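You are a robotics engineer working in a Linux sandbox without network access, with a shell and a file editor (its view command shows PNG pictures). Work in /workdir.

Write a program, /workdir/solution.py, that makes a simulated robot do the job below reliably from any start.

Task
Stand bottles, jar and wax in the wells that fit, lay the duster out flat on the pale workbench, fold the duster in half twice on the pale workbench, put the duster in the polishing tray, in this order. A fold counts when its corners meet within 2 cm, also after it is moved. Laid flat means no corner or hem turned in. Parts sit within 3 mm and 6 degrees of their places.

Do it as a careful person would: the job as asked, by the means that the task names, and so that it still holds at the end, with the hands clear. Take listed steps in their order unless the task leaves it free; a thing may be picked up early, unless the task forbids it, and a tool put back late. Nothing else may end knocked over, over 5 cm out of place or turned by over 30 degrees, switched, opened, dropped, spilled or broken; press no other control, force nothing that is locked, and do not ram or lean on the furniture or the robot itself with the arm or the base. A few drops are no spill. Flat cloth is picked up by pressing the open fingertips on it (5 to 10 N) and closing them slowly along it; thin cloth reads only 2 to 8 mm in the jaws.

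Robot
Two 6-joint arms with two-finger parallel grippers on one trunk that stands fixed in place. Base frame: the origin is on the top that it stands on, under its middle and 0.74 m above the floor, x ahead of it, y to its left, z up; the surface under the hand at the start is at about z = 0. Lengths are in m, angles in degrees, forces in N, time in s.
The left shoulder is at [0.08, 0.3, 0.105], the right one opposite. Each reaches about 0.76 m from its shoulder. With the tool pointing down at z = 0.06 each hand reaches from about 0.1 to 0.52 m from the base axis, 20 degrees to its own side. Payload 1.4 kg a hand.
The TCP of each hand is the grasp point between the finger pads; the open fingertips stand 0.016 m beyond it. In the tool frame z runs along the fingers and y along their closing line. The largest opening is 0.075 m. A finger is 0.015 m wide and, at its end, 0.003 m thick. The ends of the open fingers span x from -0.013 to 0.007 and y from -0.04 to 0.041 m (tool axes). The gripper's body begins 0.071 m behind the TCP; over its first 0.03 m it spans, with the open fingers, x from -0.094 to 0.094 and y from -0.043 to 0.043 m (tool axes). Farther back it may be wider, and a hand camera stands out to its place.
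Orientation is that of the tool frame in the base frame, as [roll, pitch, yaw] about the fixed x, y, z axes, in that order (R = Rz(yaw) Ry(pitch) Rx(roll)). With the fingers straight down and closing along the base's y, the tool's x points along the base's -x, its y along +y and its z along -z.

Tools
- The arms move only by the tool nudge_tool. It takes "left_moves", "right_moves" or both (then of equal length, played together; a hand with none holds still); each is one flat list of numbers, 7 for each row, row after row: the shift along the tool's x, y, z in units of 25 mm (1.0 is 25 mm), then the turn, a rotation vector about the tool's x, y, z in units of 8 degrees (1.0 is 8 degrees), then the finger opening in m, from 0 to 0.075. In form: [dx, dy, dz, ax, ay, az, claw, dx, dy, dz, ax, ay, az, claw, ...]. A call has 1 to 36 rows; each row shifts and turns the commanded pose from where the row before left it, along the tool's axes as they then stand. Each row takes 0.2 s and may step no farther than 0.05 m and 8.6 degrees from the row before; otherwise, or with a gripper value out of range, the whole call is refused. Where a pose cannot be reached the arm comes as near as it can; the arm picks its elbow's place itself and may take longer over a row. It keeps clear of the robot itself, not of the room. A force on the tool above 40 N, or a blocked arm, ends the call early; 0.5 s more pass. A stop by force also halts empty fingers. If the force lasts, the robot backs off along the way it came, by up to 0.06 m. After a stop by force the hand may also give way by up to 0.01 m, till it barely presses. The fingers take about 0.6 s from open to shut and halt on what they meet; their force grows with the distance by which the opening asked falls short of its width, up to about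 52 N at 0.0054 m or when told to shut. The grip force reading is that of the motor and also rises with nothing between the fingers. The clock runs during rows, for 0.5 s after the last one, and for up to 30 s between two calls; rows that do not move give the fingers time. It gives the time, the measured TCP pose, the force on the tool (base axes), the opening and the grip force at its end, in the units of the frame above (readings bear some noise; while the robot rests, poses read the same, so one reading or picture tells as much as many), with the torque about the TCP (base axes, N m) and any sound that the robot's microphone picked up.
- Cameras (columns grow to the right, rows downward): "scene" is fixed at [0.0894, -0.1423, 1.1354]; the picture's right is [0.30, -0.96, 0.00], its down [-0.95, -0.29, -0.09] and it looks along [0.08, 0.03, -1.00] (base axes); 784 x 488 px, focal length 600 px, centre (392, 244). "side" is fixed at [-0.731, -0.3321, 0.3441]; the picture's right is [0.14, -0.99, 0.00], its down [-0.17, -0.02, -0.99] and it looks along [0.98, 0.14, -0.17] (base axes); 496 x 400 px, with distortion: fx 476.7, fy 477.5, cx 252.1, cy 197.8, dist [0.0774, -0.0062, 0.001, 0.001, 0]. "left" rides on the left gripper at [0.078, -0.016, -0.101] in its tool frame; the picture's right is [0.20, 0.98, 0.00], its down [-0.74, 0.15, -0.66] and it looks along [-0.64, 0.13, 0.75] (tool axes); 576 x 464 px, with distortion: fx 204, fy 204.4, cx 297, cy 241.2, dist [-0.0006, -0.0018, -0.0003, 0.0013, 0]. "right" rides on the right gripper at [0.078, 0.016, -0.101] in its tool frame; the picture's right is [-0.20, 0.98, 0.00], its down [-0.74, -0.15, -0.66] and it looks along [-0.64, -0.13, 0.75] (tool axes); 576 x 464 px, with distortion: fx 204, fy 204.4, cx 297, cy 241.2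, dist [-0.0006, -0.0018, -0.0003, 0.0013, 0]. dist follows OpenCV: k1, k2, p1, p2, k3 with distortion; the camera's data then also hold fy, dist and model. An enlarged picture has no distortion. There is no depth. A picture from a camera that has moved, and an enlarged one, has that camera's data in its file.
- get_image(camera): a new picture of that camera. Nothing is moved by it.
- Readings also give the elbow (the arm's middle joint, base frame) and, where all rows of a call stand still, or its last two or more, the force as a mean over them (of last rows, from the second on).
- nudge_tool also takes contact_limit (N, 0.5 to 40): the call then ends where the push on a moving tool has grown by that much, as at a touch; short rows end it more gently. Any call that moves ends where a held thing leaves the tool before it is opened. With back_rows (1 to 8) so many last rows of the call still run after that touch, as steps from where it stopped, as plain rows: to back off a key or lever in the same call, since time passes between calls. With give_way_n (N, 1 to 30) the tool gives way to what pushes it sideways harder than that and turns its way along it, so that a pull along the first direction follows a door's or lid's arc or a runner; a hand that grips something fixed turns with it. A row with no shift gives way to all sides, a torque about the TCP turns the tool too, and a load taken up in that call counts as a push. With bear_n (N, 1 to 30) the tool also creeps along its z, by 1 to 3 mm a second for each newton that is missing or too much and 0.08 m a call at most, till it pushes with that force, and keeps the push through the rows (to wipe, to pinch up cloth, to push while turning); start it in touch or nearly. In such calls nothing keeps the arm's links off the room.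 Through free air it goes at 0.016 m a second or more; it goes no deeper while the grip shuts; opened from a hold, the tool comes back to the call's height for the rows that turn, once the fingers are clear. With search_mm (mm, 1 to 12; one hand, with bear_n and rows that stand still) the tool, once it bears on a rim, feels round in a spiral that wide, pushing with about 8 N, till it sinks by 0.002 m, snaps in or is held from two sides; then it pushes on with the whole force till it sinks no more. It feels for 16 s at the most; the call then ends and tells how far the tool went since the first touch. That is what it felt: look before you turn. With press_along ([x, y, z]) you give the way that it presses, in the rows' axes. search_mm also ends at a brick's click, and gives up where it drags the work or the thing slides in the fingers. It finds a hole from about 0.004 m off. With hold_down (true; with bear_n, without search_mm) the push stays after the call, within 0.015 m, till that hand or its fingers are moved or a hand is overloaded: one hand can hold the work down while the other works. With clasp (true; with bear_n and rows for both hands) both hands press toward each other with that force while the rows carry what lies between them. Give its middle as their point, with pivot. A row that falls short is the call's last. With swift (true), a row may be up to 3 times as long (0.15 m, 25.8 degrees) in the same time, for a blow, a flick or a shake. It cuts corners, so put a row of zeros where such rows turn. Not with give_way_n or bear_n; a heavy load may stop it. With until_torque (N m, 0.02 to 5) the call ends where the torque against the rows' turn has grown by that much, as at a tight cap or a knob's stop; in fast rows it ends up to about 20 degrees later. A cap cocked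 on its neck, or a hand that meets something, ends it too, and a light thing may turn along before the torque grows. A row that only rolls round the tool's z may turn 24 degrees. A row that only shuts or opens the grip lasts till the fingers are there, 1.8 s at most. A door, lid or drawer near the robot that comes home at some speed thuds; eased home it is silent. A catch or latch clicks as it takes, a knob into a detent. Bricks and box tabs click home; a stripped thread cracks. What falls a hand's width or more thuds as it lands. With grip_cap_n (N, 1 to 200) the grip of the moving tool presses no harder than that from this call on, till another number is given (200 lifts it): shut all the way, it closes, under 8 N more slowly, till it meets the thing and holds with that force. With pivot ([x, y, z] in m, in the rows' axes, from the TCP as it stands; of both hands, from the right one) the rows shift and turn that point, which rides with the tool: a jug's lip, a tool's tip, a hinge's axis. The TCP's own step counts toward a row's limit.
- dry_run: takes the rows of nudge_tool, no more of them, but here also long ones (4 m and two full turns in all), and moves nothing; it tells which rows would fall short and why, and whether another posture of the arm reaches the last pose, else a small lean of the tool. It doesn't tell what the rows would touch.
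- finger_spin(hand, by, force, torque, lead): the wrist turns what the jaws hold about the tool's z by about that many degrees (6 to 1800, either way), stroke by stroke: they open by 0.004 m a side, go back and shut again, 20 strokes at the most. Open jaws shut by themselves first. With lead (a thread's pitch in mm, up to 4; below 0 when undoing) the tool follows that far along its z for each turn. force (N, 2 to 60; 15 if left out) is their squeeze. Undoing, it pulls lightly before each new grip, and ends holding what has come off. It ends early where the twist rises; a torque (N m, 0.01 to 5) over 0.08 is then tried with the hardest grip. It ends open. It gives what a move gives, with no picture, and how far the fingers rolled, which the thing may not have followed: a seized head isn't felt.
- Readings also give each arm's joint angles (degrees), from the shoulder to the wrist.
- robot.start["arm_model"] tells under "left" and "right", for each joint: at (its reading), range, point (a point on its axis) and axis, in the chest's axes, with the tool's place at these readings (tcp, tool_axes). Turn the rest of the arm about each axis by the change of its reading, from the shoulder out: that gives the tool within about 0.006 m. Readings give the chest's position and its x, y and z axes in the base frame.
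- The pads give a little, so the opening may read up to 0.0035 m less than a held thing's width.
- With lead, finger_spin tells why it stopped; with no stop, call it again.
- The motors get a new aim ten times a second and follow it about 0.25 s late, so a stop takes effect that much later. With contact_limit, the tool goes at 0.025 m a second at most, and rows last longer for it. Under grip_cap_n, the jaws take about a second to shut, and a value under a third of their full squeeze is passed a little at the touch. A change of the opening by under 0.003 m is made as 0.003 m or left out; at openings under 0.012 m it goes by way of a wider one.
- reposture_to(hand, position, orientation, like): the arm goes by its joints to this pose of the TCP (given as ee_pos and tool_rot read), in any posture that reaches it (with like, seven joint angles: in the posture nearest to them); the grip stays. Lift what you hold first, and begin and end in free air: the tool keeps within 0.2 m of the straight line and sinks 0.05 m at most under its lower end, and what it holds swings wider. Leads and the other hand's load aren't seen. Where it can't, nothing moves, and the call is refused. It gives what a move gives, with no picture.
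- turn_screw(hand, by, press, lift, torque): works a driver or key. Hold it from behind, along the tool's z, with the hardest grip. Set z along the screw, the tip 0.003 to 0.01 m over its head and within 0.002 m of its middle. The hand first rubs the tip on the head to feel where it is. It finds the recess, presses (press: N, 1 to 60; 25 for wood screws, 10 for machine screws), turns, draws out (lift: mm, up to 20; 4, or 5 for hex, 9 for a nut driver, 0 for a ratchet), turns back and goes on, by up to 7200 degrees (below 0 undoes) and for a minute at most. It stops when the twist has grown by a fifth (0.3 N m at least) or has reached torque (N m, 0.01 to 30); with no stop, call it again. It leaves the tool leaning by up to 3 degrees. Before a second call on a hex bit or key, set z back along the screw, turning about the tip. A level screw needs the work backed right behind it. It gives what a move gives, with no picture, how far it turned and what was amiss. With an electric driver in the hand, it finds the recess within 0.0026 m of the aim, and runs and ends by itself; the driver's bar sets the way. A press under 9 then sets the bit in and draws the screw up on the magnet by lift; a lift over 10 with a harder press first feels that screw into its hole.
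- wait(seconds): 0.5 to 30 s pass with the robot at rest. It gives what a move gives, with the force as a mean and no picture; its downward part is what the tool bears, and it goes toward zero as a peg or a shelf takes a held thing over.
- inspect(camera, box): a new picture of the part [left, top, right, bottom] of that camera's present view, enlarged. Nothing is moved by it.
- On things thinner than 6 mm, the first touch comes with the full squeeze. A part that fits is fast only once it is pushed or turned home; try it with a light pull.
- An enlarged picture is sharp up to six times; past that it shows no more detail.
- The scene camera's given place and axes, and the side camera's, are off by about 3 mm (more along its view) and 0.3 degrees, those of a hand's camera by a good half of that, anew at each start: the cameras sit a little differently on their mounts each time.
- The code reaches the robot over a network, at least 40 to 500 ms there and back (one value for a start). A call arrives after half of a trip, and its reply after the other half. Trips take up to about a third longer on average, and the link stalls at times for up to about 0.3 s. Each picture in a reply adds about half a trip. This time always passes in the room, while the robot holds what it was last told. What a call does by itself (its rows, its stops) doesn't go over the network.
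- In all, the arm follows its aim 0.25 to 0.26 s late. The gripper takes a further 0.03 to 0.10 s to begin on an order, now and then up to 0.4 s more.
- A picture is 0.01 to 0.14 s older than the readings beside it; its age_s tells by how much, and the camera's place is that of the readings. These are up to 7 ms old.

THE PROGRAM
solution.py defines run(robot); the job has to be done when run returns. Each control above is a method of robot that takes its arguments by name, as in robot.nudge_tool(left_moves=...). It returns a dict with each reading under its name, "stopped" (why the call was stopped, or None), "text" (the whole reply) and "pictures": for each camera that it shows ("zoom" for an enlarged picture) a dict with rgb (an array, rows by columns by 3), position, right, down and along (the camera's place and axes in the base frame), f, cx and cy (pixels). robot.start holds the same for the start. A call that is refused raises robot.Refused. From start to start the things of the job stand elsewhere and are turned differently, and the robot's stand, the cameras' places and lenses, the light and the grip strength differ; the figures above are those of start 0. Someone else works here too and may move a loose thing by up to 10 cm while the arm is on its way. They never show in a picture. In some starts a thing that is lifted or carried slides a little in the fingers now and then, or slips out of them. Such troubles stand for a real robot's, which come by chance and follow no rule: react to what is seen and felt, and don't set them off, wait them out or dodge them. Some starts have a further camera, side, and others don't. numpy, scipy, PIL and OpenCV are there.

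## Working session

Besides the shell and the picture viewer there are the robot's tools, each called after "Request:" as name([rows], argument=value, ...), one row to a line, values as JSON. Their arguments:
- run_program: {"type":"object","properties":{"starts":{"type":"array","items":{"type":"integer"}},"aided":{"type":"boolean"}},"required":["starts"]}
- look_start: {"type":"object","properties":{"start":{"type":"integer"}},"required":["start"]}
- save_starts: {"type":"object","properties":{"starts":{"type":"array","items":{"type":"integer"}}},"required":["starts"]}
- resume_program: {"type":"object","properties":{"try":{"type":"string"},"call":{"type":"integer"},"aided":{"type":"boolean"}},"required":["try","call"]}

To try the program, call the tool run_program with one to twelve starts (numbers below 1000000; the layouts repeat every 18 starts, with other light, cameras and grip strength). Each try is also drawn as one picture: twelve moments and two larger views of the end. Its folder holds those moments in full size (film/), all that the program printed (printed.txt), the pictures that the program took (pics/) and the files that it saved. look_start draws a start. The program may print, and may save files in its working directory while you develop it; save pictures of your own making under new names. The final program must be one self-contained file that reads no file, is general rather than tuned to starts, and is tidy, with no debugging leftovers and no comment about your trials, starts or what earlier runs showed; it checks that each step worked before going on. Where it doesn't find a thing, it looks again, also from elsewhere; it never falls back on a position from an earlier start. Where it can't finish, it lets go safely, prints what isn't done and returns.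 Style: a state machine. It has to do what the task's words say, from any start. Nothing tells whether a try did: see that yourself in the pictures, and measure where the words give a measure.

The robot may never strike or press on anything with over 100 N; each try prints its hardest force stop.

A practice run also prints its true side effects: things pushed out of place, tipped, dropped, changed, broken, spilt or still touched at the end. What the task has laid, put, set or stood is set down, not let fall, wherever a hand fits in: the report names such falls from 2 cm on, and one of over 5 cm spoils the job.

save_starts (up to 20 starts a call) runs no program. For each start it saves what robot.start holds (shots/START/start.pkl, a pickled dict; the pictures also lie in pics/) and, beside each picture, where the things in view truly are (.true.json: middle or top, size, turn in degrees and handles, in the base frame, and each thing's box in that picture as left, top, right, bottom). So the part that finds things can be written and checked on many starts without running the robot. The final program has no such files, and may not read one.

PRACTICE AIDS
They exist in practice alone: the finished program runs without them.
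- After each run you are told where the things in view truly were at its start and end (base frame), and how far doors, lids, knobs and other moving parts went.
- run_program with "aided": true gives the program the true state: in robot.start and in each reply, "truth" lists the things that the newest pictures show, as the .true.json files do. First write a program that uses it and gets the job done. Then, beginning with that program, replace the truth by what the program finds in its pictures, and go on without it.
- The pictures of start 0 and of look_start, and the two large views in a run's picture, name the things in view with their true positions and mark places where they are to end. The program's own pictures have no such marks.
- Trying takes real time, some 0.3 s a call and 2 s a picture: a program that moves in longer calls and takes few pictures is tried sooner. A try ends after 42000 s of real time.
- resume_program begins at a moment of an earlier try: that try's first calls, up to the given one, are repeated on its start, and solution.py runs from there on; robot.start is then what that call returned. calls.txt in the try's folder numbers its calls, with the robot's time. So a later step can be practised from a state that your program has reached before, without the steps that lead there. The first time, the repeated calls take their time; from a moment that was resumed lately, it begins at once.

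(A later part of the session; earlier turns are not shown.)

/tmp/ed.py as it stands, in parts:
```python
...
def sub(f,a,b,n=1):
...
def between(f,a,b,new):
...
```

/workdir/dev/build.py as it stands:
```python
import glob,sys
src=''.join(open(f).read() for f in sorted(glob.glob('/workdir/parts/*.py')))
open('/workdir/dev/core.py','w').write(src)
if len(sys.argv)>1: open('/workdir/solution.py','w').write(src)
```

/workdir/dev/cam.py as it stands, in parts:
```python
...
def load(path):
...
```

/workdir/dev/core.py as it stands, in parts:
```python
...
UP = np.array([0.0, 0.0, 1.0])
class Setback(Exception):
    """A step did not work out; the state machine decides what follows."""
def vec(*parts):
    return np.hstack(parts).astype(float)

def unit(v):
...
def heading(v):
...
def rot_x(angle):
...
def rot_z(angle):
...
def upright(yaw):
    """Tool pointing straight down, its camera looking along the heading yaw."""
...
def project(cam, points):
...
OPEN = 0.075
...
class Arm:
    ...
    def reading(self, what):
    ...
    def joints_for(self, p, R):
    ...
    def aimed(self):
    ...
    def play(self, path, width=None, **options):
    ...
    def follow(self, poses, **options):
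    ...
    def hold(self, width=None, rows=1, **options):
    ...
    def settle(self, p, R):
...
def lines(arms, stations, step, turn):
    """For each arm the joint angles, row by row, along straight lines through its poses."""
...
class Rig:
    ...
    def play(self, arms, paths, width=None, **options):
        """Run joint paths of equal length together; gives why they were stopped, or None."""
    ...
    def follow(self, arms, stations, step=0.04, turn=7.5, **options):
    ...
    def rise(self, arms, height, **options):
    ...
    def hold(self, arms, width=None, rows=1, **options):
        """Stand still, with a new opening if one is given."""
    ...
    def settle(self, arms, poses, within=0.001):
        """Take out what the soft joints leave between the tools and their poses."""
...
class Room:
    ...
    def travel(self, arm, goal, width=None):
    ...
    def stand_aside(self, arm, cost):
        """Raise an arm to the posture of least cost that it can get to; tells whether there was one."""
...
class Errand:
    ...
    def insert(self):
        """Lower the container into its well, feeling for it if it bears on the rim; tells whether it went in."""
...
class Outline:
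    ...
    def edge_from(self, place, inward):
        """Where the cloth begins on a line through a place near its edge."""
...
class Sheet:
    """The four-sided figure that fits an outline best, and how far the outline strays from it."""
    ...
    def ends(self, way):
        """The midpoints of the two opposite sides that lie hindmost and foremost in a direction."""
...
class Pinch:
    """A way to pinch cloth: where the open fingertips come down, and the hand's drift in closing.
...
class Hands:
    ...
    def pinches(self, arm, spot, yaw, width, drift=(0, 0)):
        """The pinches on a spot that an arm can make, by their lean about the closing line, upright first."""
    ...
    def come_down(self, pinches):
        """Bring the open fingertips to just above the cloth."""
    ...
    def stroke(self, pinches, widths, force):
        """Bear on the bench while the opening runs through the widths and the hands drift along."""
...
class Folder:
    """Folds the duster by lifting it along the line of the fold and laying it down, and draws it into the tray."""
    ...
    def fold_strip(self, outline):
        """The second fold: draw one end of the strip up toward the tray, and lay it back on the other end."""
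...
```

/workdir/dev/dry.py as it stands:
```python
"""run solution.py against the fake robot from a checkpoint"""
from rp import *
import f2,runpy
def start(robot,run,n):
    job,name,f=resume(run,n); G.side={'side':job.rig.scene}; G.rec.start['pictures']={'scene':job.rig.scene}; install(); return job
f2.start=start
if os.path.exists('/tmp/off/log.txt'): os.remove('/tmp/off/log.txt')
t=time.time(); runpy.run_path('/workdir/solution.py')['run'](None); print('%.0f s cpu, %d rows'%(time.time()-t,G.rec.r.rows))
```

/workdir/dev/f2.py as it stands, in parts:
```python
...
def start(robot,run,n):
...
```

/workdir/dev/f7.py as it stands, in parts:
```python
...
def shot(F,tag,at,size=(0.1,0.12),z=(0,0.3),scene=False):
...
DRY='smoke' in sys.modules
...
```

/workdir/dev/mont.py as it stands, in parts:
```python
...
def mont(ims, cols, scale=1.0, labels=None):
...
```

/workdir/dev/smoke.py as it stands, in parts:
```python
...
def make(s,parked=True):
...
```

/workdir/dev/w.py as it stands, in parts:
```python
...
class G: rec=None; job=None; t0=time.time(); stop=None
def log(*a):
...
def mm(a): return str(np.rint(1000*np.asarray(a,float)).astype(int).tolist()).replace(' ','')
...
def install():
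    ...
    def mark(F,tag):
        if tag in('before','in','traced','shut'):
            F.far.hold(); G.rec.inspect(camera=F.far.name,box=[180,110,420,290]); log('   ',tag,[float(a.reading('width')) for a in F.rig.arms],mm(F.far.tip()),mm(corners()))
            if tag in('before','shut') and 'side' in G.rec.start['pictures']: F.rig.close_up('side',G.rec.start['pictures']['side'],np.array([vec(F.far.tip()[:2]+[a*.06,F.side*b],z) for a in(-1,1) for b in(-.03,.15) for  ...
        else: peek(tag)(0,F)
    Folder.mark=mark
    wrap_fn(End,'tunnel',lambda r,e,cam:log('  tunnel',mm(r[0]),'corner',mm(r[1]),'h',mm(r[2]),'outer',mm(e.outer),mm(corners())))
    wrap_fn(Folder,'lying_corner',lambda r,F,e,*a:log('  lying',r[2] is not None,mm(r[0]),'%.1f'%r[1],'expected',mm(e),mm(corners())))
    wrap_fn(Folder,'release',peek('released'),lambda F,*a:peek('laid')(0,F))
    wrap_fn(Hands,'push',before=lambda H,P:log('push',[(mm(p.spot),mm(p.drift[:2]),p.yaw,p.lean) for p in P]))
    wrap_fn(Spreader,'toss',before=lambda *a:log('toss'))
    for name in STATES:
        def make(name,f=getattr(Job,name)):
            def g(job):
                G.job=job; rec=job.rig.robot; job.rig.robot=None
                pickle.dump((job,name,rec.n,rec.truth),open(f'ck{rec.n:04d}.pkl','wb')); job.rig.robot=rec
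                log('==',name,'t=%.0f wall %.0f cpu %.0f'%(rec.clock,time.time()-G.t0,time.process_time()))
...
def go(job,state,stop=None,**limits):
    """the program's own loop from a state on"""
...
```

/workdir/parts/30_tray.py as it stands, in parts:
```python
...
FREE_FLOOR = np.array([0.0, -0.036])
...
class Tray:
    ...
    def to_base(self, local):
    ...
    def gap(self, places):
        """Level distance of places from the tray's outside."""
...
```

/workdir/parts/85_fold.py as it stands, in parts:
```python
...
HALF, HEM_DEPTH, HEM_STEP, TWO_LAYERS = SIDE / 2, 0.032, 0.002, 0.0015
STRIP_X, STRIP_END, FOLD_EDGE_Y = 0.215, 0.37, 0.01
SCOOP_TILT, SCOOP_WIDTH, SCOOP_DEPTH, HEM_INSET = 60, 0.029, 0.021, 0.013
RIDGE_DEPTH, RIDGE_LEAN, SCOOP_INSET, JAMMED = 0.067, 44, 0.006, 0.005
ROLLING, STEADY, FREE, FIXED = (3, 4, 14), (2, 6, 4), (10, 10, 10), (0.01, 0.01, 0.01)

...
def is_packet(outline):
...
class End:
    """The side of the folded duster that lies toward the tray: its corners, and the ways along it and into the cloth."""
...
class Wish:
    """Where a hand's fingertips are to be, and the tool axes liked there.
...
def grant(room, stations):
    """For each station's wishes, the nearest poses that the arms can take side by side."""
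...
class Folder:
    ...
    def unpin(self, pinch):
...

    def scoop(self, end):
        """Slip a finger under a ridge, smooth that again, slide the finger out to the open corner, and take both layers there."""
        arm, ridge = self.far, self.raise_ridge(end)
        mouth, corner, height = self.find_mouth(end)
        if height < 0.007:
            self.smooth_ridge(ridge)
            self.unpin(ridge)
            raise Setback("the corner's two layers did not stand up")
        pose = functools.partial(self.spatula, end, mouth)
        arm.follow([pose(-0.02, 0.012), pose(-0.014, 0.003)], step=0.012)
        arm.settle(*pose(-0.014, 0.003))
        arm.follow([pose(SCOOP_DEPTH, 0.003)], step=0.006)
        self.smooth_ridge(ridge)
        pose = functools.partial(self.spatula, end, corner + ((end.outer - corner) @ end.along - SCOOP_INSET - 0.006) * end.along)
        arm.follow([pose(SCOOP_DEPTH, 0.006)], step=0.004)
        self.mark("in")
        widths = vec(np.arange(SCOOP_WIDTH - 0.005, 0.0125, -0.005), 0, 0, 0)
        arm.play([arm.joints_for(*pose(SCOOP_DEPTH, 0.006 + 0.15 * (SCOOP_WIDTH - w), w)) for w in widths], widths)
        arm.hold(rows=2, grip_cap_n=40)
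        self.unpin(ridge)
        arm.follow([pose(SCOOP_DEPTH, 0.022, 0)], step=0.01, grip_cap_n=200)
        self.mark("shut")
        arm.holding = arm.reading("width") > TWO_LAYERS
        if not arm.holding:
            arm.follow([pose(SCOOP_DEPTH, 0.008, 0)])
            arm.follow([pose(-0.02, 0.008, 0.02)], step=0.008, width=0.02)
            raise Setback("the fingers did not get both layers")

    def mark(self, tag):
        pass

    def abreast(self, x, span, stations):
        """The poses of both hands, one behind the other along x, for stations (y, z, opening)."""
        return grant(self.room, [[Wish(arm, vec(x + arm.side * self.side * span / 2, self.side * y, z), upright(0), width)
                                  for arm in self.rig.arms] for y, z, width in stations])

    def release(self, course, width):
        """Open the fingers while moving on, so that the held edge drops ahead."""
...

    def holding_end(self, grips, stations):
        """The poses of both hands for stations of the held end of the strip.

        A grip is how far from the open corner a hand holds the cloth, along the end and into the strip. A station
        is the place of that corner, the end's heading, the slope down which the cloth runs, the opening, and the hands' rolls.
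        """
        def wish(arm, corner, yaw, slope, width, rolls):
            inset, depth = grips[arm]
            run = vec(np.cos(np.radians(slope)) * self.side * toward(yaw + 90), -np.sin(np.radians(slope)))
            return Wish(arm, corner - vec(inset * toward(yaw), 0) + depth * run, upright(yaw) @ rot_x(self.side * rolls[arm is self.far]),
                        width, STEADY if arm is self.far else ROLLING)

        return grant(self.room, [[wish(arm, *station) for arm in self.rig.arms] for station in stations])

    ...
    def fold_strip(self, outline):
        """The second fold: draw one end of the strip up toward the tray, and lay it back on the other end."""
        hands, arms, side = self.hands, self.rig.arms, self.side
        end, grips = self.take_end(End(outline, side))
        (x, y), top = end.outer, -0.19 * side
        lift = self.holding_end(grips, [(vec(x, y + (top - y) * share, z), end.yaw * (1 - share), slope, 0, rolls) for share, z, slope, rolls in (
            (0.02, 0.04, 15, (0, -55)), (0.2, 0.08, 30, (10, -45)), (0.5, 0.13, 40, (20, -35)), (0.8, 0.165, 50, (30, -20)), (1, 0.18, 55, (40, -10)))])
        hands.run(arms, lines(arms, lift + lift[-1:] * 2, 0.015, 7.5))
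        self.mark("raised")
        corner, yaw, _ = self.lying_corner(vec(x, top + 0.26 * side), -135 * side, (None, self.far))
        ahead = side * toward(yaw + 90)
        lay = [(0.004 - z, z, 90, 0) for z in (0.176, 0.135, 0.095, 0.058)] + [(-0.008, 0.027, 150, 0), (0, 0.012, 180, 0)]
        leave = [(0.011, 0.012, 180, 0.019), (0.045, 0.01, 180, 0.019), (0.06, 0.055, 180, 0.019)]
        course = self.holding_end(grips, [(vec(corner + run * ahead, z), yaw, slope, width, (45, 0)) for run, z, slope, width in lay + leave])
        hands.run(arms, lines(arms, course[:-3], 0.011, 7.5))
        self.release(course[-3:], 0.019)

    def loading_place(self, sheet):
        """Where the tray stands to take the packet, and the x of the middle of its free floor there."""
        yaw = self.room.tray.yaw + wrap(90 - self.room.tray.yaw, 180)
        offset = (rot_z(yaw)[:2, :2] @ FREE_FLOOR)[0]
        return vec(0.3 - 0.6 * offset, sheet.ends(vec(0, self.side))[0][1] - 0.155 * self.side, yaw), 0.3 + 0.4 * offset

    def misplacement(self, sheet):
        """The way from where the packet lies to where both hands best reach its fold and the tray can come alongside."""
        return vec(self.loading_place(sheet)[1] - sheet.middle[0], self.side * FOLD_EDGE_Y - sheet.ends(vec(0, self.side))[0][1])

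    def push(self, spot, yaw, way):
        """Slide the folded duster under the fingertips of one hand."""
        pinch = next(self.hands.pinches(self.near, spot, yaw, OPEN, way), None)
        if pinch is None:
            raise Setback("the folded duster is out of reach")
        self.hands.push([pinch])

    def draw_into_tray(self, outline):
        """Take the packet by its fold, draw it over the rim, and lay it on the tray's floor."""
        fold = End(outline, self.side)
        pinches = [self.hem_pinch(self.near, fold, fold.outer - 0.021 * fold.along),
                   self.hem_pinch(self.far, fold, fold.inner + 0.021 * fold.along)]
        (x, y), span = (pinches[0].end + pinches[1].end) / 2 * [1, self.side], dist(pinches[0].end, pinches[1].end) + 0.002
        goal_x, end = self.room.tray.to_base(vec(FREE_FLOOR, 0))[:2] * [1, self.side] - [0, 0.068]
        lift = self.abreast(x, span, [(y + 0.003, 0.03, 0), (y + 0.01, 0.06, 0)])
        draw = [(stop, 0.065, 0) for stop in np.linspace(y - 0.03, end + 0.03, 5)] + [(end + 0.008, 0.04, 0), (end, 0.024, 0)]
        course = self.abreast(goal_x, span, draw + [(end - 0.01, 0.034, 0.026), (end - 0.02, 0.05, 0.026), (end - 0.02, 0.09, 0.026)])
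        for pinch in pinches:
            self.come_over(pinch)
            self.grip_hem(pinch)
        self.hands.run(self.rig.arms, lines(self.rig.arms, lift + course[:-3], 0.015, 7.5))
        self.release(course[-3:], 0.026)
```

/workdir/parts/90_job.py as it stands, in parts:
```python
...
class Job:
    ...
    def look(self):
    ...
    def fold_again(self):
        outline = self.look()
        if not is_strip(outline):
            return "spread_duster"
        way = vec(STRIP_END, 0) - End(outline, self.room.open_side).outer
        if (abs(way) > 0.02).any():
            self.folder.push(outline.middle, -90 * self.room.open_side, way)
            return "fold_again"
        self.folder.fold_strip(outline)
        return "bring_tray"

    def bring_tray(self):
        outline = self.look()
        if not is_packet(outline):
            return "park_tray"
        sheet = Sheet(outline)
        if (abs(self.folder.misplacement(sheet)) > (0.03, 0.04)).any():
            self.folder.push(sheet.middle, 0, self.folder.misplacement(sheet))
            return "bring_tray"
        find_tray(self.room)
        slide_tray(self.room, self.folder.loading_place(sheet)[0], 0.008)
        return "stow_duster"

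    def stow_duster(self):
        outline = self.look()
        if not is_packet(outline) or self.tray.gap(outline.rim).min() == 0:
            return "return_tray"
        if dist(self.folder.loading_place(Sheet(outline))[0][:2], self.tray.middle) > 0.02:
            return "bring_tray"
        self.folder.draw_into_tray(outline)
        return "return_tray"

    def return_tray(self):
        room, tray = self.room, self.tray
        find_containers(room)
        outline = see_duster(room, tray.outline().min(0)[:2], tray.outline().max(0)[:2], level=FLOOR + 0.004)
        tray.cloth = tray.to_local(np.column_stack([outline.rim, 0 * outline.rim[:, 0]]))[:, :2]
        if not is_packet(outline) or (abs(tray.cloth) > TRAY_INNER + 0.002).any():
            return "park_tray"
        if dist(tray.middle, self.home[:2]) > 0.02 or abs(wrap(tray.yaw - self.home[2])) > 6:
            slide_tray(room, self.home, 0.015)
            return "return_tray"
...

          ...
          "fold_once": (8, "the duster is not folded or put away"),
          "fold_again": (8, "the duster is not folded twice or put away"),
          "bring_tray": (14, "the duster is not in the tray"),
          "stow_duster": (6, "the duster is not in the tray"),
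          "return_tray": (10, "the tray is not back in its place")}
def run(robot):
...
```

```bash
cd /workdir; cp -r parts parts_old15; cat > /tmp/e1.py <<'EOF'
import sys; sys.path.insert(0,'/workdir/dev')
from ed import *
f='85_fold.py'
sub(f,"RIDGE_DEPTH, RIDGE_LEAN, SCOOP_INSET, JAMMED = 0.067, 44, 0.006, 0.005","RIDGE_DEPTH, RIDGE_LEAN, SCOOP_INSET, JAMMED = 0.067, 44, 0.006, 0.005\nFOLD_WIDTH, FOLD_DEPTH, FOUR_LAYERS = 0.04, 0.024, 0.002")
between(f,'''        widths = vec(np.arange(SCOOP_WIDTH - 0.005''','''    def mark(''','''        self.bite(pose, SCOOP_DEPTH, 0.006, ridge, TWO_LAYERS)

    def bite(self, pose, depth, z, pin, thickness):
        """Close the tilted hand on its lower finger, take the pinning hand away, and check that all layers are held."""
        arm, width = self.far, self.far.width
        widths = vec(np.arange(width - 0.005, 0.0125, -0.005), 0, 0, 0)
        arm.play([arm.joints_for(*pose(depth, z + 0.15 * (width - w), w)) for w in widths], widths)
        arm.hold(rows=2, grip_cap_n=40)
        self.unpin(pin)
        arm.follow([pose(depth, 0.022, 0)], step=0.01, grip_cap_n=200)
        self.mark("shut")
        arm.holding = arm.reading("width") > thickness
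        if not arm.holding:
            arm.follow([pose(depth, 0.008, 0)])
            arm.follow([pose(-0.02, 0.008, 0.02)], step=0.008, width=0.02)
            raise Setback("the fingers did not get all layers")

''')
between(f,'    def abreast(','    def holding_end(','''    def release(self, arms, course):
        """Open the fingers a little while moving on, so that they wipe the held edge flat."""
        paths = lines(arms, course, 0.006, 7.5)
        self.rig.play(arms, paths, np.minimum(0.013 + 0.01 * np.arange(len(paths[0])), WIPING))
        for arm in arms:
            arm.holding = False

''')
sub(f,"FOLD_WIDTH, FOLD_DEPTH, FOUR_LAYERS = 0.04, 0.024, 0.002","FOLD_WIDTH, FOLD_DEPTH, FOUR_LAYERS, WIPING = 0.04, 0.024, 0.002, 0.019")
sub(f,"leave = [(0.011, 0.012, 180, 0.019), (0.045, 0.01, 180, 0.019), (0.06, 0.055, 180, 0.019)]","leave = [(run, z, 180, WIPING) for run, z in ((0.011, 0.012), (0.045, 0.01), (0.06, 0.055))]")
sub(f,"self.release(course[-3:], 0.019)","self.release(arms, course[-3:])")
between(f,'    def loading_place(','    def push(','''    def misplacement(self, sheet):
        """The way from where the packet lies to its place beside the tray's free floor."""
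        x, y = sheet.ends(vec(0, self.side))[0]
        return vec(self.room.tray.to_base(vec(FREE_FLOOR, 0))[0] - x, self.side * FOLD_EDGE_Y - y)

''')
between(f,'    def draw_into_tray(',None,'''    def take_fold(self, fold, middle):
        """Hold the packet down with one hand, and slip a finger of the other under the middle of its fold."""
        arm, pin = self.far, Pinch(self.near, middle + 0.075 * fold.inward, fold.yaw - 90 * self.side, RIDGE_LEAN, OPEN)
        self.hands.come_down([pin])
        self.pin([(pin, OPEN)] * 6)
        pose = functools.partial(self.spatula, fold, middle)
        self.room.travel(arm, arm.joints_for(*pose(-0.035, 0.035, FOLD_WIDTH)), FOLD_WIDTH)
        self.stoop(pose)
        depths = vec([-0.014] * 5, np.linspace(-0.014, FOLD_DEPTH + 0.01, 13), np.linspace(FOLD_DEPTH + 0.01, FOLD_DEPTH, 4))
        arm.play([arm.joints_for(*pose(depth, 0.002, FOLD_WIDTH)) for depth in depths], bear_n=3,
                 press_along=(arm.aimed()[1].T @ -UP).tolist())
        self.mark("in")
        self.bite(pose, FOLD_DEPTH, 0.004, pin, FOUR_LAYERS)

    def draw_into_tray(self, outline):
        """Take the packet by its fold, draw it over the rim, and lay it on the tray's floor."""
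        arm, side, fold = self.far, self.side, End(outline, self.side)
        middle = outline.edge_from((fold.inner + fold.outer) / 2, fold.inward)
        x, y = self.room.tray.to_base(vec(FREE_FLOOR, 0))[:2] * [1, side]
        draw = [(0.2, 0.065, -45), (0.12, 0.075, -35), (0.03, 0.07, -15), (-0.018, 0.05, 0), (-0.04, 0.03, 5), (-0.048, 0.02, 5)]
        leave = [(-0.058, 0.02, 5), (-0.086, 0.017, 5), (-0.088, 0.045, 5), (-0.085, 0.09, 5)]
        course = grant(self.room, [[Wish(arm, vec(middle, 0.045), upright(fold.yaw) @ rot_x(-55 * side), 0, DRAWING)]] + [
            [Wish(arm, vec(x, (y + run) * side, z), upright(0) @ rot_x(roll * side), WIPING, DRAWING)] for run, z, roll in draw + leave])
        self.take_fold(fold, middle)
        self.hands.run([arm], lines([arm], course[:-4], 0.015, 7.5))
        self.release([arm], course[-4:])
''')
sub(f,'''        arm.follow([pose(-0.02, 0.012), pose(-0.014, 0.003)], step=0.012)
        arm.settle(*pose(-0.014, 0.003))
        arm.follow([pose(SCOOP_DEPTH, 0.003)]''','''        self.stoop(pose)
        arm.follow([pose(SCOOP_DEPTH, 0.003)]''')
sub(f,'''    def scoop(self, end):''','''    def stoop(self, pose):
        """Bring the tilted hand's lower fingertip down to the bench, just short of the cloth."""
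        arm = self.far
        arm.follow([pose(-0.02, 0.012, arm.width), pose(-0.014, 0.003, arm.width)], step=0.012)
        arm.settle(*pose(-0.014, 0.003, arm.width))

    def scoop(self, end):''')
sub(f,"ROLLING, STEADY, FREE, FIXED = (3, 4, 14), (2, 6, 4), (10, 10, 10), (0.01, 0.01, 0.01)","ROLLING, STEADY, DRAWING, FREE, FIXED = (3, 4, 14), (2, 6, 4), (2, 6, 10), (10, 10, 10), (0.01, 0.01, 0.01)")
f='90_job.py'
between(f,'    def bring_tray(','    def return_tray(','''    def stow_duster(self):
        outline = self.look()
        if self.tray.gap(outline.middle[None]).min() == 0:
            return "return_tray"
        if not is_packet(outline):
            return "spread_duster"
        way = self.folder.misplacement(Sheet(outline))
        if (abs(way) > 0.018).any():
            self.folder.push(outline.middle, 0, way)
            return "stow_duster"
        self.folder.draw_into_tray(outline)
        return "return_tray"

''')
sub(f,'return "bring_tray"','return "stow_duster"')
sub(f,'''          "bring_tray": (14, "the duster is not in the tray"),
          "stow_duster": (6,''','''          "stow_duster": (16,''')
sub(f,'"fold_again": (8,','"fold_again": (20,')
EOF
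python3 /tmp/e1.py; python3 dev/build.py; grep -n "def gap" -A6 parts/30_tray.py; cat dev/rp.py; cat dev/t12.py | head -20
```

```text
131:    def gap(self, places):
132-        """Level distance of places from the tray's outside."""
133-        local = (np.asarray(places)[..., :2] - self.middle) @ rot_z(self.yaw)[:2, :2]
134-        return np.linalg.norm(np.maximum(abs(local) - TRAY_HALF, 0), axis=-1)
135-
136-    def find_containers(self, cam):
137-        """Note where the containers stand; gives those that the picture does not show."""
"""offline replay of one state from a checkpoint, with a fake robot"""
from t13 import *
from smoke import Fake
def resume(run,n,pics=None):
    job,name,n,tr=ck(run,n); st=dict(job.rig.reply); st['pictures']={'scene':job.rig.scene}
    f=Fake(st); fs=sorted(x for x in glob.glob(f'/workdir/runs/{run}/v*scenez.png') if int(x.split('/v')[-1][:4])>n)
    if fs: f.pic=load(fs[0])
    G.rec=job.rig.robot=QuietRec(f,n,save=False); G.rec.truth=tr; G.job=job
    for a in job.rig.arms: f.pose[a.name]=a.aim
    os.makedirs('/tmp/off',exist_ok=True); os.chdir('/tmp/off')
    return job,name,f
from h import *; from core import *
class S:
    def __init__(s,st): s.start=st
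def setup(s):
    st=pickle.load(open(f'/workdir/shots/{s}/start.pkl','rb')); rig=Rig(S(st)); tray=Tray(make_containers()); room=Room(rig,tray)
    f=f'/tmp/tray{s}.pkl'
    if os.path.exists(f): tray.put(pickle.load(open(f,'rb')))
    else: tray.find(rig.scene); pickle.dump(vec(tray.middle,tray.yaw),open(f,'wb'))
    tray.find_containers(rig.scene); room.survey(rig.scene)
    T={t['name']:t for t in json.load(open(f'/workdir/shots/{s}/pics/000_scene.true.json'))['things'] if 'centre' in t}
    room.open_side=1 if T['duster']['centre'][1]>0 else -1
    return rig,tray,room,T
if __name__=='__main__':
  for s in range(18):
    rig,tray,room,T=setup(s); out=[]; t0=time.time()
    try:
        for k in range(4):
            e=next_errand(room); out.append(f"{e.thing.name[:3]} {e.arm.name[0]} l{e.lean} h{e.stops[0][2]:.2f} n{len(e.stops)} e{min(e.ease(e.thing.foot,e.yaws[0],e.wide),e.ease(tray.well(e.thing),e.yaws[1],e.loose)):.1f}"); e.thing.foot=tray.well(e.thing)
    except Setback as x: out.append(str(x))
    print(s,'front %.2f'%room.front,' | '.join(out),'%.0fs'%(time.time()-t0))
```

```bash
cd /workdir; cat > dev/reach.py <<'EOF'
"""offline reach check of fold 2 and transfer for both sides and rack directions"""
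from smoke import *
class Stub:
    def __init__(s,m,size,turn):
        t=np.linspace(-.5,.5,120); a,b=size
        r=np.vstack([np.c_[t*a,0*t-b/2],np.c_[0*t+a/2,t*b],np.c_[-t*a,0*t+b/2],np.c_[0*t-a/2,-t*b]])
        s.rim=r@rot_z(turn)[:2,:2].T+m; s.middle=vec(m); s.in_view=np.ones(len(r),bool)
    def edge_from(s,p,i): return p
if __name__=='__main__':
  for st in(9,0):
    for yaw in(90,-90):
      job,fake=make(st); room=job.room; s=room.open_side; job.tray.put(vec(0.28,-0.295*s,yaw)); job.folder=F=Folder(job.hands); fake.thick=0.0026
      for a in job.rig.arms: room.stand_aside(a,lambda q:-abs(q[0]))
      gx=job.tray.to_base(vec(FREE_FLOOR,0))[0]; out=[]
      for dx,dy,turn in((0,0,0),(.018,.018,8),(-.018,-.018,-8),(.018,-.018,-8),(-.018,.018,8),(.018,.018,-12),(-.018,-.018,12)):
        for a in job.rig.arms: a.holding=False; room.stand_aside(a,lambda q:-abs(q[0]))
        try: F.draw_into_tray(Stub(vec(gx+dx,s*(FOLD_EDGE_Y+.089+dy)),(.178,.178),turn)); out.append('ok')
        except Setback as e: out.append(str(e))
      print(st,s,yaw,'gx %.3f'%gx,out)
      fake.thick=0.0019; out=[]
      End.tunnel=lambda e,cam:(e.outer-0.05*e.along,e.outer,0.012); core.hand_close_up=lambda *a: None
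      for dx,dy,turn in((0,0,0),(.02,.02,5),(-.02,-.02,-5),(.02,-.02,-5),(-.02,.02,5)):
        for a in job.rig.arms: a.holding=False; room.stand_aside(a,lambda q:-abs(q[0]))
        o=Stub(vec(0,0),(.178,.356),turn); o=Stub(vec(STRIP_END+dx,dy)-End(o,s).outer,(.178,.356),turn)
        Folder.lying_corner=lambda F,e,*a:(e,0,o)
        try: F.fold_strip(o); out.append('ok')
        except Setback as e: out.append(str(e))
      print('   fold',out)
EOF
time dev/py dev/reach.py
```

```text
9 1 90 gx 0.316 ['ok', 'ok', 'ok', 'ok', 'ok', 'ok', 'ok']
   fold ['ok', 'ok', 'ok', 'ok', 'ok']
9 1 -90 gx 0.244 ['ok', 'ok', 'ok', 'ok', 'ok', 'ok', 'ok']
   fold ['ok', 'ok', 'ok', 'ok', 'ok']
0 -1 90 gx 0.316 ['ok', 'ok', 'ok', 'ok', 'ok', 'ok', 'ok']
   fold ['ok', 'ok', 'ok', 'ok', 'ok']
0 -1 -90 gx 0.244 ['ok', 'ok', 'ok', 'ok', 'ok', 'ok', 'ok']
   fold ['ok', 'ok', 'ok', 'ok', 'ok']
real	1m47.330s
user	1m47.147s
sys	0m0.300s
```

```bash
cd /workdir; cat > dev/f13.py <<'EOF'
from f7 import *
def wipe_corner(H,arm,corner,out,start=0.04,width=0.06,force=5):
    """inner finger pins, outer finger wipes over the corner"""
    end=corner-start*out; P=[p for yaw in(heading(out)-90,heading(out)+90) for p in itertools.islice(H.pinches(arm,end+width/2*out,yaw,width,-width/2*out),1)]
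    p=min(P,key=lambda p:abs(p.lean)); log('wipe',arm.name,mm(end),int(p.yaw),p.lean)
    H.room.travel(arm,arm.joints_for(*p.pose(0.05,1)),0.013); arm.follow([p.pose(0.022,1)],step=0.015); arm.settle(*p.pose(0.022,1)); arm.follow([p.pose(0.01,1)],step=0.008)
    H.stroke([p],[0.013]*8+list(np.arange(0.013,width,0.004))+[width]*2,force); H.rig.rise([arm],0.05)
EOF
cat > solution.py <<'EOF'
import sys; sys.path.insert(0,'/workdir/dev')
import f2,os
from f13 import *
def run(robot):
    job=f2.start(robot,'117_start9',400); job.folder.__init__(job.hands); F=job.folder
    if DRY: G.rec.r.thick=0.0026
    o=job.look(); C=Sheet(o).corners; c=C[np.argmax(C@vec(1,F.side))]
    shot(F,'before',c,(0.05,0.05),(0,0.03))
    wipe_corner(F.hands,F.near,c,unit(c-C.mean(0))); shot(F,'wiped',c,(0.05,0.05),(0,0.03))
    if DRY: return F.draw_into_tray(o)
    go(job,'stow_duster',stow_duster=2,return_tray=1,park_tray=0,spread_duster=0)
EOF
sed -i "s/wrap_fn(Folder,'release',peek('released'),lambda F,\*a:peek('laid')(0,F))/wrap_fn(Folder,'release',peek('released'),lambda F,*a:peek('laid')(0,F))/" dev/w.py; dev/py dev/dry.py; cat /tmp/off/log.txt | cut -c1-150
```

```text
0 s cpu, 178 rows
402 see [[401,170,1],[391,162,13],[399,175,3],[401,165,2]] 0.27 top 0.018 share 0.25 [175,179,175,173] stray 4 whole 1 [17, 5, 5, 18, 15, 10]
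403   before [0.075, 0.0186] ['[387,356,345]', '[517,-218,300]'] [[401,170,1],[391,162,13],[399,175,3],[401,165,2]] [17, 5, 5, 18, 15, 10]
403 wipe left [373,149] -49 0
409   wiped [0.06, 0.0186] ['[396,169,60]', '[517,-218,300]'] [[401,170,1],[391,162,13],[399,175,3],[401,165,2]] [17, 5, 5, 18, 15, 10]
418     in [0.075, 0.04] [303,39,19] [[401,170,1],[391,162,13],[399,175,3],[401,165,2]]
424     shut [0.075, 0.0026] [302,29,22] [[401,170,1],[391,162,13],[399,175,3],[401,165,2]]
426   laid [np.float64(0.075), 0.0026] ['[307,80,80]', '[319,-341,20]'] [[401,170,1],[391,162,13],[399,175,3],[401,165,2]] [17, 5, 5, 18, 15, 10]
428   released [np.float64(0.075), np.float64(0.019)] ['[307,80,80]', '[319,-378,90]'] [[401,170,1],[391,162,13],[399,175,3],[401,165,2]] [17, 5, 5, 1
```

Request:
resume_program(try="117_start9", call=400, aided=true)

```text
start 9: the program ran to its end; ended at 854 s after 57 calls; force stops 0; side effects: none; picture: runs/119_start9/film.png
truly, at the start (base frame, m): polishing tray middle [0.243, -0.012, 0.014], turned 29.0 degrees; shellac bottle middle [0.284, 0.028, 0.054], turned 29.0 degrees; oil bottle middle [0.244, -0.119, 0.046], turned 29.0 degrees; pumice jar middle [0.323, -0.065, 0.034], turned 29.0 degrees; wax stick middle [0.201, -0.029, 0.044], turned 29.0 degrees; duster middle [0.294, 0.571, 0.017], its own corners [[0.241, 0.458, 0.001], [0.215, 0.587, 0.001], [0.411, 0.645, 0.001], [0.406, 0.59, 0.001]], 27% lying open; pale workbench top [0.16, 0.345, 0.0], turned -90.0 degrees; polishing tray top [0.26, -0.043, 0.006], turned 29.0 degrees
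truly, at the end (base frame, m): polishing tray middle [0.279, -0.295, 0.014], turned 90.0 degrees; shellac bottle middle [0.162, -0.38, 0.054], turned 61.0 degrees; oil bottle middle [0.162, -0.325, 0.046], turned 78.0 degrees; pumice jar middle [0.162, -0.265, 0.034], turned 86.0 degrees; wax stick middle [0.162, -0.205, 0.044], turned 97.0 degrees; duster middle [0.314, -0.314, 0.011], its own corners [[0.398, -0.224, 0.007], [0.387, -0.237, 0.018], [0.396, -0.229, 0.009], [0.399, -0.23, 0.008]], 25% lying open; pale workbench top [0.16, 0.345, 0.0], turned -90.0 degrees; polishing tray top [0.315, -0.295, 0.006], turned 90.0 degrees
```

```bash
cd /workdir; cut -c1-220 runs/119_start9/log.txt;  python3 dev/mv.py 119_start9 'v*' 5 0.62
```

```text
402 see [[401,170,1],[391,162,13],[399,175,3],[401,165,2]] 0.27 top 0.018 share 0.25 [175,179,175,173] stray 4 whole 1 [17, 5, 5, 18, 15, 10]
403   before [0.0749, 0.0186] ['[386,356,343]', '[518,-217,300]'] [[401,170,1],[391,162,13],[399,175,3],[401,165,2]] [17, 5, 5, 18, 15, 10]
403 wipe left [374,149] -49 0
412   wiped [0.0605, 0.0186] ['[396,167,46]', '[517,-217,300]'] [[431,201,1],[422,192,13],[429,205,3],[431,195,2]] [17, 4, 6, 17, 14, 10]
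412 == stow_duster t=778 wall 44 cpu 1
414 see [[431,201,1],[422,192,13],[429,205,3],[431,195,2]] 0.27 top 0.018 share 0.25 [176,180,175,173] stray 4 whole 1 [17, 4, 6, 17, 14, 10]
414 push [('[338,122]', '[-11,-24]', 0, 0)]
423 == stow_duster t=796 wall 79 cpu 1
425 see [[422,182,1],[413,173,13],[420,185,3],[422,176,1]] 0.27 top 0.018 share 0.25 [176,179,174,174] stray 3 whole 1 [17, 4, 6, 17, 15, 9]
436     in [0.0749, 0.0394] [328,53,18] [[421,178,1],[412,170,13],[419,182,3],[421,173,1]]
442     shut [0.0749, 0.0026] [322,40,17] [[420,171,1],[411,162,13],[418,174,3],[420,166,2]]
445   laid [0.0749, 0.0026] ['[327,87,75]', '[312,-337,18]'] [[400,-209,7],[391,-217,18],[399,-209,9],[401,-214,7]] [16, 2, 5, 14, 15, 5]
447   released [0.0749, 0.0192] ['[327,87,75]', '[319,-378,83]'] [[398,-224,7],[387,-237,18],[396,-229,9],[399,-230,8]] [20, 5, 6, 15, 17, 3]
447 == return_tray t=839 wall 267 cpu 2
454   top [-1,0] 0.31
454   top [0,0] 0.53
454   top [0,0] 0.53
457   XX Setback('not seen standing: shellac bottle') < find_containers < return_tray
457 limit return_tray
457 end
14
```

View /workdir/view/m.png

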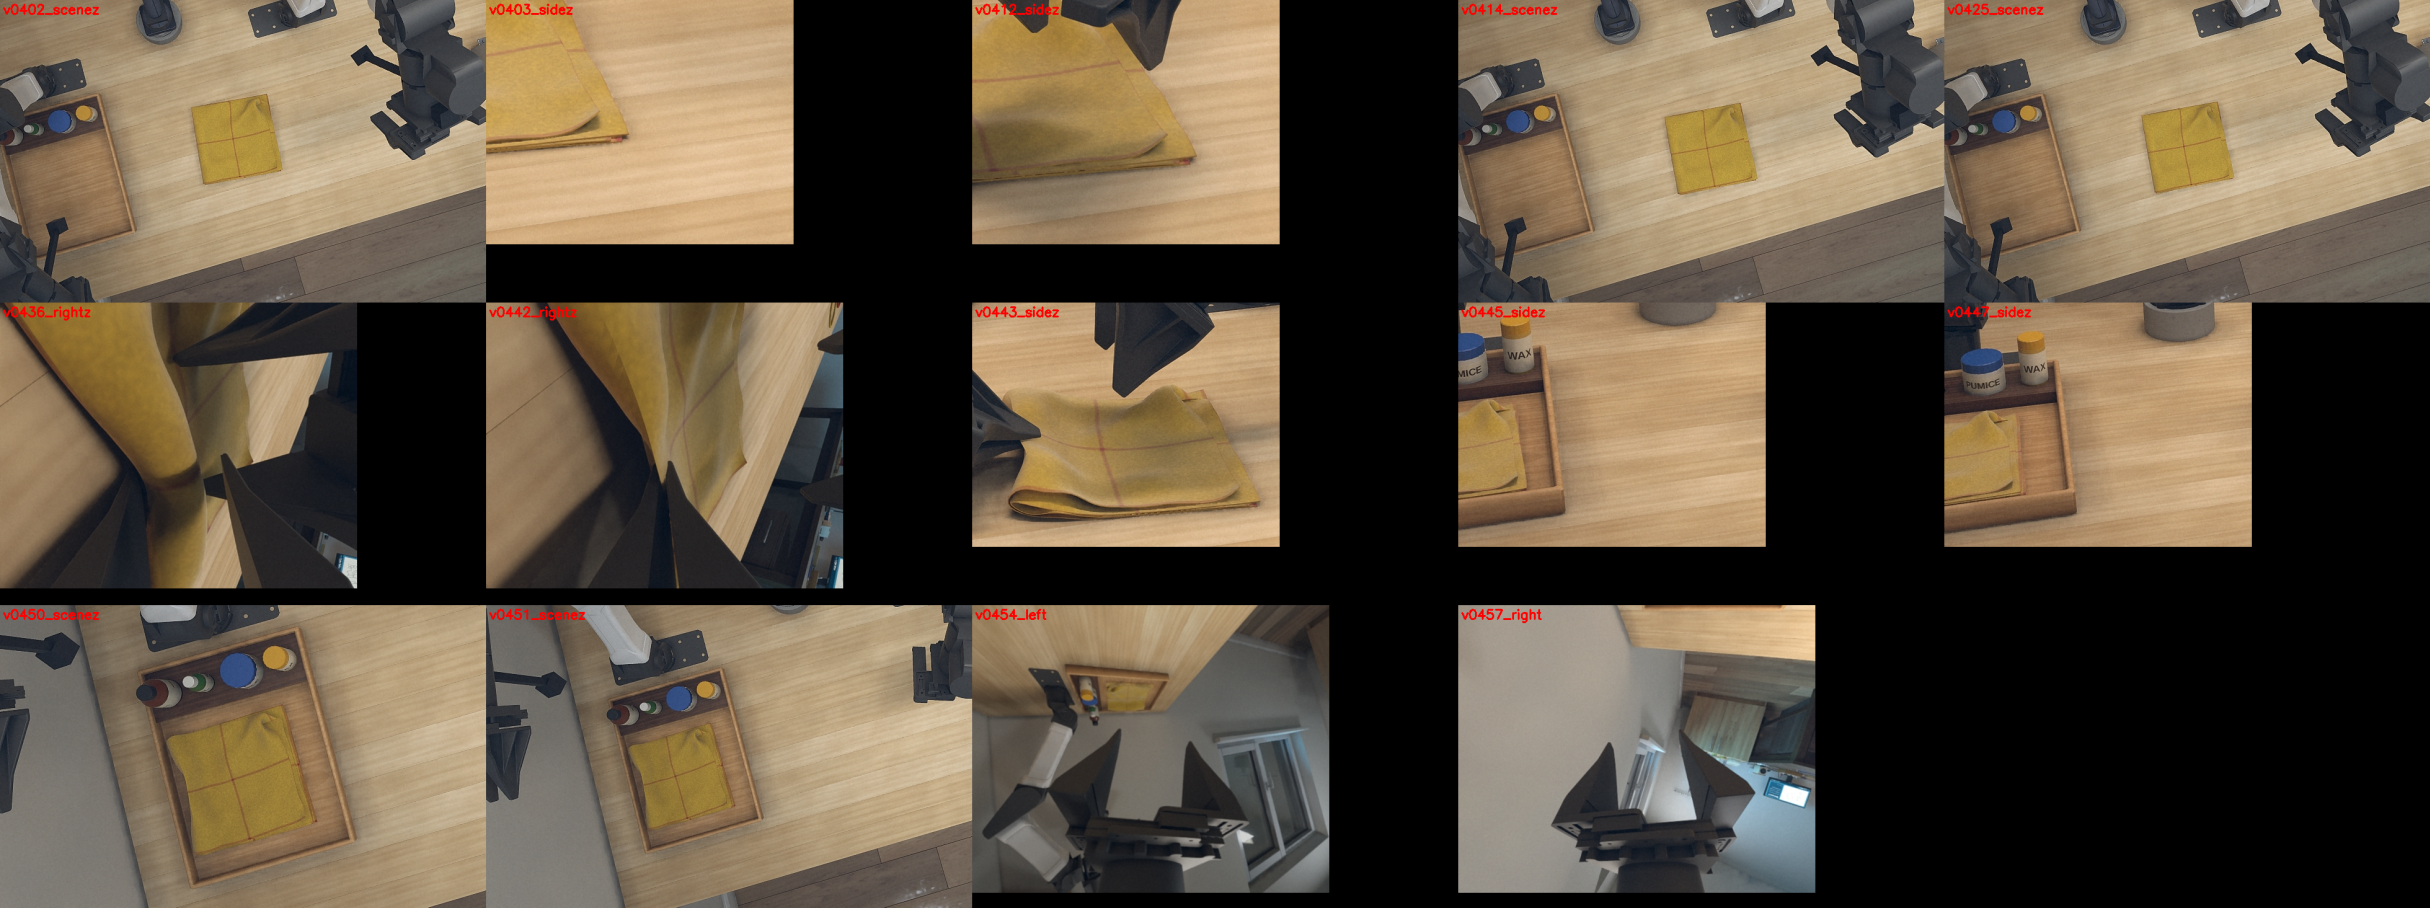

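```bash
cd /workdir; sed -n 1,160p parts/30_tray.py; grep -n "def find_containers" -A32 parts/55_wells.py
```

```text
# ------------------------------------------------------ the tray and its things

FLOOR, RACK_TOP, RIM_TOP, RACK_FRONT = 0.006, 0.0203, 0.028, 0.08
TRAY_HALF, TRAY_INNER = np.array([0.12, 0.16]), np.array([0.1132, 0.1532])
FREE_FLOOR = np.array([0.0, -0.036])
TINT_SPREAD = np.array([0.3, 0.12, 0.16])


class Container:
    """A round container, its well in the tray's axes, and the coloured rings by which it is known.

    A ring is (height, inner radius, outer radius, tints against the tray's floor); the first is the top.
    """

    def __init__(self, name, well_x, well_radius, radius, grip_height, rings):
        self.name, self.well, self.well_radius = name, vec(well_x, 0.116), well_radius
        self.radius, self.grip_height, self.rings = radius, grip_height, rings
        self.height, self.foot, self.doubted = rings[0][0], None, np.ones(3)

    def find(self, cam, layers, tray):
        """Look for the container in and round the tray; tells whether it was seen."""
        grid = Grid(tray.middle - 0.33, tray.middle + 0.33, 0.0015)
        away = np.hypot(*(np.indices((45, 45)) - 22)) * grid.cell
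        score = np.exp(-tray.gap(grid.places()) / 0.15)
        for height, inner, outer, tint in self.rings:
            pixels = project(cam, np.dstack([grid.places(), np.full(grid.shape, FLOOR + height)]))
            alike = np.exp(-0.5 * (((sample(layers, pixels) - tint) / TINT_SPREAD) ** 2).sum(-1)) * in_picture(cam, pixels)
            within, around = (cv2.filter2D(alike, -1, ring / ring.sum()) for ring in
                              ((away >= inner) & (away <= outer), abs(away - outer - 0.005) < 0.002))
            score = score * (np.sqrt(abs(within)) if inner else np.maximum(within - around, 0))
        if score.max() < 0.12:
            return False
        place = grid.place(np.unravel_index(score.argmax(), score.shape))
        level = FLOOR if tray.gap(place) == 0 else 0.0
        top = on_level(vec(place, FLOOR + self.height), cam["position"], level + self.height)
        self.foot = vec(self.fit_top(cam, layers, top)[0], level)
        return True

    def fit_top(self, cam, layers, top):
        """The middle of the circle at which the top's colour ends, and the share of it that shows clearly."""
        rays = np.array([vec(toward(angle), 0) for angle in range(0, 360, 10)])
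        radius, offsets = self.rings[0][2], np.arange(-0.004, 0.0041, 0.0004)
        for _ in range(2):
            own = np.median(sample(layers, project(cam, top + 0.5 * radius * rays)), 0)
            seen = sample(layers, project(cam, top + (radius + offsets)[:, None] * rays[:, None]))
            place, size = strongest_steps(np.minimum(np.linalg.norm(seen - own, axis=-1), 0.5), offsets)
            fit = least_squares(lambda x: rays[:, :2] @ x[:2] + x[2] - 1000 * place, np.zeros(3), loss="cauchy", f_scale=0.4)
            top = top + vec(fit.x[:2], 0) / 1000
        return top[:2], float(((abs(fit.fun) < 1) & (size > 0.04)).mean())


def make_containers():
    return [Container("shellac bottle", -0.085, 0.020, 0.0195, 0.052,
                      [(0.095, 0, 0.0095, (-0.45, -0.22, -0.33)), (0.068, 0.012, 0.018, (-0.89, 0.27, -0.11))]),
            Container("pumice jar", 0.030, 0.025, 0.0245, 0.041, [(0.055, 0, 0.0245, (-0.2, -0.46, -0.7))]),
            Container("wax stick", 0.089, 0.0165, 0.016, 0.052, [(0.075, 0, 0.016, (0.22, -0.01, 0.4))]),
            Container("oil bottle", -0.030, 0.013, 0.0125, 0.046,
                      [(0.080, 0, 0.008, (0.47, -0.24, -0.28)), (0.056, 0.008, 0.012, (-0.6, -0.35, 0.08))])]


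def tints(rgb, blur):
    """Log brightness, redness and yellowness, which the light changes only by a constant."""
    r, g, b = np.moveaxis(np.log(cv2.GaussianBlur(rgb.astype(np.float32), (0, 0), blur) + 4), -1, 0)
    return g, r - g, g - b


def edge_layers(rgb, blur):
    """The two images in which the tray's edges are sought: brightness and warmth."""
    light, red, yellow = tints(rgb, blur)
    return np.dstack([np.exp(light) / 100, 3 * red + 1.5 * yellow])


class Edges:
    """Points on a model's outlines, with normals, the layer that shows them and their sense."""

    def __init__(self):
        self.parts = []

    def add(self, points, normals, layer, sense, visible=True):
        count = len(points)
        rest = [np.broadcast_to(v, count) for v in (layer, sense, visible)]
        self.parts.append((points, np.broadcast_to(normals, points.shape), *rest))

    def arrays(self):
        return [np.concatenate(column) for column in zip(*self.parts)]


def on_level(points, eye, z):
    """Where the sight lines through the points cross the level z."""
    return points + (eye - points) * ((z - points[..., 2]) / (eye[2] - points[..., 2]))[..., None]


def hidden_by(points, eye, foot, radius, height):
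    """Which points an upright cylinder hides from the eye."""
    low, run = points[:, :2], (on_level(points, eye, foot[2] + height) - points)[:, :2]
    t = np.clip(((foot[:2] - low) * run).sum(1) / ((run ** 2).sum(1) + 1e-12), 0, 1)
    return np.linalg.norm(low + t[:, None] * run - foot[:2], axis=1) < radius


class Tray:
    """The tray's place, the outline of cloth in it, and the model of its edges, which also serves to locate cameras."""

    def __init__(self, containers):
        self.containers = containers
        self.middle, self.yaw = None, 0.0
        self.cloth = np.ones((1, 2))

    def to_base(self, local):
        return np.asarray(local) @ rot_z(self.yaw).T + vec(self.middle, 0)

    def to_local(self, points):
        return (np.asarray(points) - vec(self.middle, 0)) @ rot_z(self.yaw)

    def put(self, place):
        """Note a new place (x, y, yaw); what stands in the tray goes along."""
        things = [(t, self.to_local(t.foot)) for t in self.containers if t.foot is not None]
        self.middle, self.yaw = place[:2], place[2]
        for thing, local in things:
            thing.foot = self.to_base(local)

    def outline(self, grow=0.0, z=0.0):
        return self.to_base([vec((TRAY_HALF + grow) * s, z) for s in ((1, 1), (-1, 1), (-1, -1), (1, -1))])

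    def well(self, thing):
        return self.to_base(vec(thing.well, FLOOR))

    def seated(self, thing):
        return dist(thing.foot, self.well(thing)) < 0.003

    def gap(self, places):
        """Level distance of places from the tray's outside."""
        local = (np.asarray(places)[..., :2] - self.middle) @ rot_z(self.yaw)[:2, :2]
        return np.linalg.norm(np.maximum(abs(local) - TRAY_HALF, 0), axis=-1)

    def find_containers(self, cam):
        """Note where the containers stand; gives those that the picture does not show."""
        layers = np.dstack(tints(cam["rgb"], 0.6))
        floor = sample(layers, project(cam, self.to_base(patch((-0.108, -0.148), (0.108, 0.075), 25) + FLOOR * UP)))
        layers -= np.median(floor[floor[:, 2] < np.percentile(floor[:, 2], 15) + 0.15], 0)
        return [thing for thing in self.containers if not thing.find(cam, layers, self)]

    def edges(self, eye):
        """The edges that show from the eye: points, normals, layers and senses, in the base frame."""
        eye_local, model = self.to_local(eye), Edges()
        ring = np.array([vec(toward(a), 0) for a in range(0, 360, 10)])

        def over_rim(points):
            return (abs(on_level(points, eye_local, RIM_TOP)[:, :2]) < TRAY_INNER - 0.003).all(1)

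        def straight(axis, at, z, ends, count):
            points = np.column_stack([np.full(count, at), np.linspace(*ends, count), np.full(count, z)])
            return points[:, [1, 0, 2]] if axis else points

        for thing in self.containers:
            top, bottom = (vec(thing.well, z) + thing.well_radius * ring for z in (RACK_TOP, FLOOR))
            past = [np.linalg.norm(on_level(p, eye_local, z)[:, :2] - thing.well, axis=1) - thing.well_radius
                    for p, z in ((top, FLOOR), (bottom, RACK_TOP))]
            model.add(top, ring, 0, np.sign(past[0]), (abs(past[0]) > 0.003) & over_rim(top))
            model.add(bottom, ring, 0, -1, (past[1] < -0.003) & over_rim(bottom))
7:def find_containers(room):
8-    """Measure the places of the tray and the containers, looking wider and from elsewhere if need be."""
9-    rig, tray = room.rig, room.tray
10-    missing = set(tray.find_containers(find_tray(room)))
11-    if missing:
12-        around = patch(tray.middle - 0.25, tray.middle + 0.25)
13-        room.clear_view(around)
14-        missing &= set(tray.find_containers(rig.close_up("scene", rig.scene, around)))
15-    for arm in rig.arms:
16-        if missing and arm.calibrated:
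17-            missing &= set(tray.find_containers(look_at(room, arm, tray.outline(0.05))))
18-    if missing:
19-        raise Setback("not seen standing: " + ", ".join(thing.name for thing in missing))
20-
21-
22-class Errand:
23-    """The way on which one hand takes a container to its well: stops of the container's foot, and the hand's yaws."""
24-
25-    def __init__(self, room, arm, thing, lean):
26-        self.room, self.arm, self.thing, self.lean = room, arm, thing, lean
27-        self.wide, self.loose = 2 * thing.radius + 0.018, 2 * thing.radius + 0.008
28-        self.clear = (thing.height - thing.grip_height + 0.034) * UP
29-        self.stops, self.yaws = [], (0, 0)
30-
31-    def pose(self, foot, yaw):
32-        return foot + self.thing.grip_height * UP, attitude(yaw, self.lean)
33-
34-    def ease(self, foot, yaw, width):
35-        """How freely the arm stands in a pose, from 1 down; it cannot below 0."""
36-        q = self.arm.joints_for(*self.pose(foot, yaw))
37-        if slack(q) < 3:
38-            return -1.0
39-        gap = self.room.clearance(self.arm, q, width, touching=True, spare=self.thing, others=False)
```

```bash
cd /workdir; cat > /tmp/c.py <<'EOF'
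from w import *
from mont import mont
ims=[];labs=[]
for s,n in((12,336),(12,597),(0,584),(8,616),(4,684)):
    fs=sorted(glob.glob(f'/workdir/runs/094_start{s}/v*scenez.png')); f=min(fs,key=lambda f:abs(int(f.split('/v')[-1][:4])-n)); cam=load(f)
    d=[t for t in cam['truth'] if t['name']=='duster'][0]; C=np.array(d['own_corners']); print(s,n,mm(C),d.get('lies_open'),d.get('top_z'))
    for k,c in enumerate(C):
        u=project(cam,c[None])[0]; r=int(0.05*cam['f']/1.1); im=cv2.getRectSubPix(cam['rgb'][...,::-1].copy(),(2*r,2*r),(float(u[0]),float(u[1])))
        im=cv2.resize(im,(260,260),interpolation=cv2.INTER_CUBIC); cv2.circle(im,(130,130),3,(255,0,0),1); ims.append(im); labs.append(f'{s}:{n} c{k} z{int(1000*c[2])}')
cv2.imwrite('/workdir/view/m.png',mont(ims,4,0.8,labs))
EOF
dev/py /tmp/c.py
```

```text
12 336 [[169,134,1],[518,75,1],[462,-262,5],[128,-191,13]] 0.97 0.015
12 597 [[487,-233,1],[134,-190,1],[178,163,3],[513,105,11]] 1.0 0.011
0 584 [[135,144,1],[479,135,13],[492,-206,1],[139,-213,1]] 0.98 0.013
8 616 [[134,204,1],[134,-154,2],[488,-150,1],[461,149,14]] 0.96 0.021
4 684 [[485,-177,3],[476,154,18],[135,186,3],[136,-171,1]] 0.98 0.018
```

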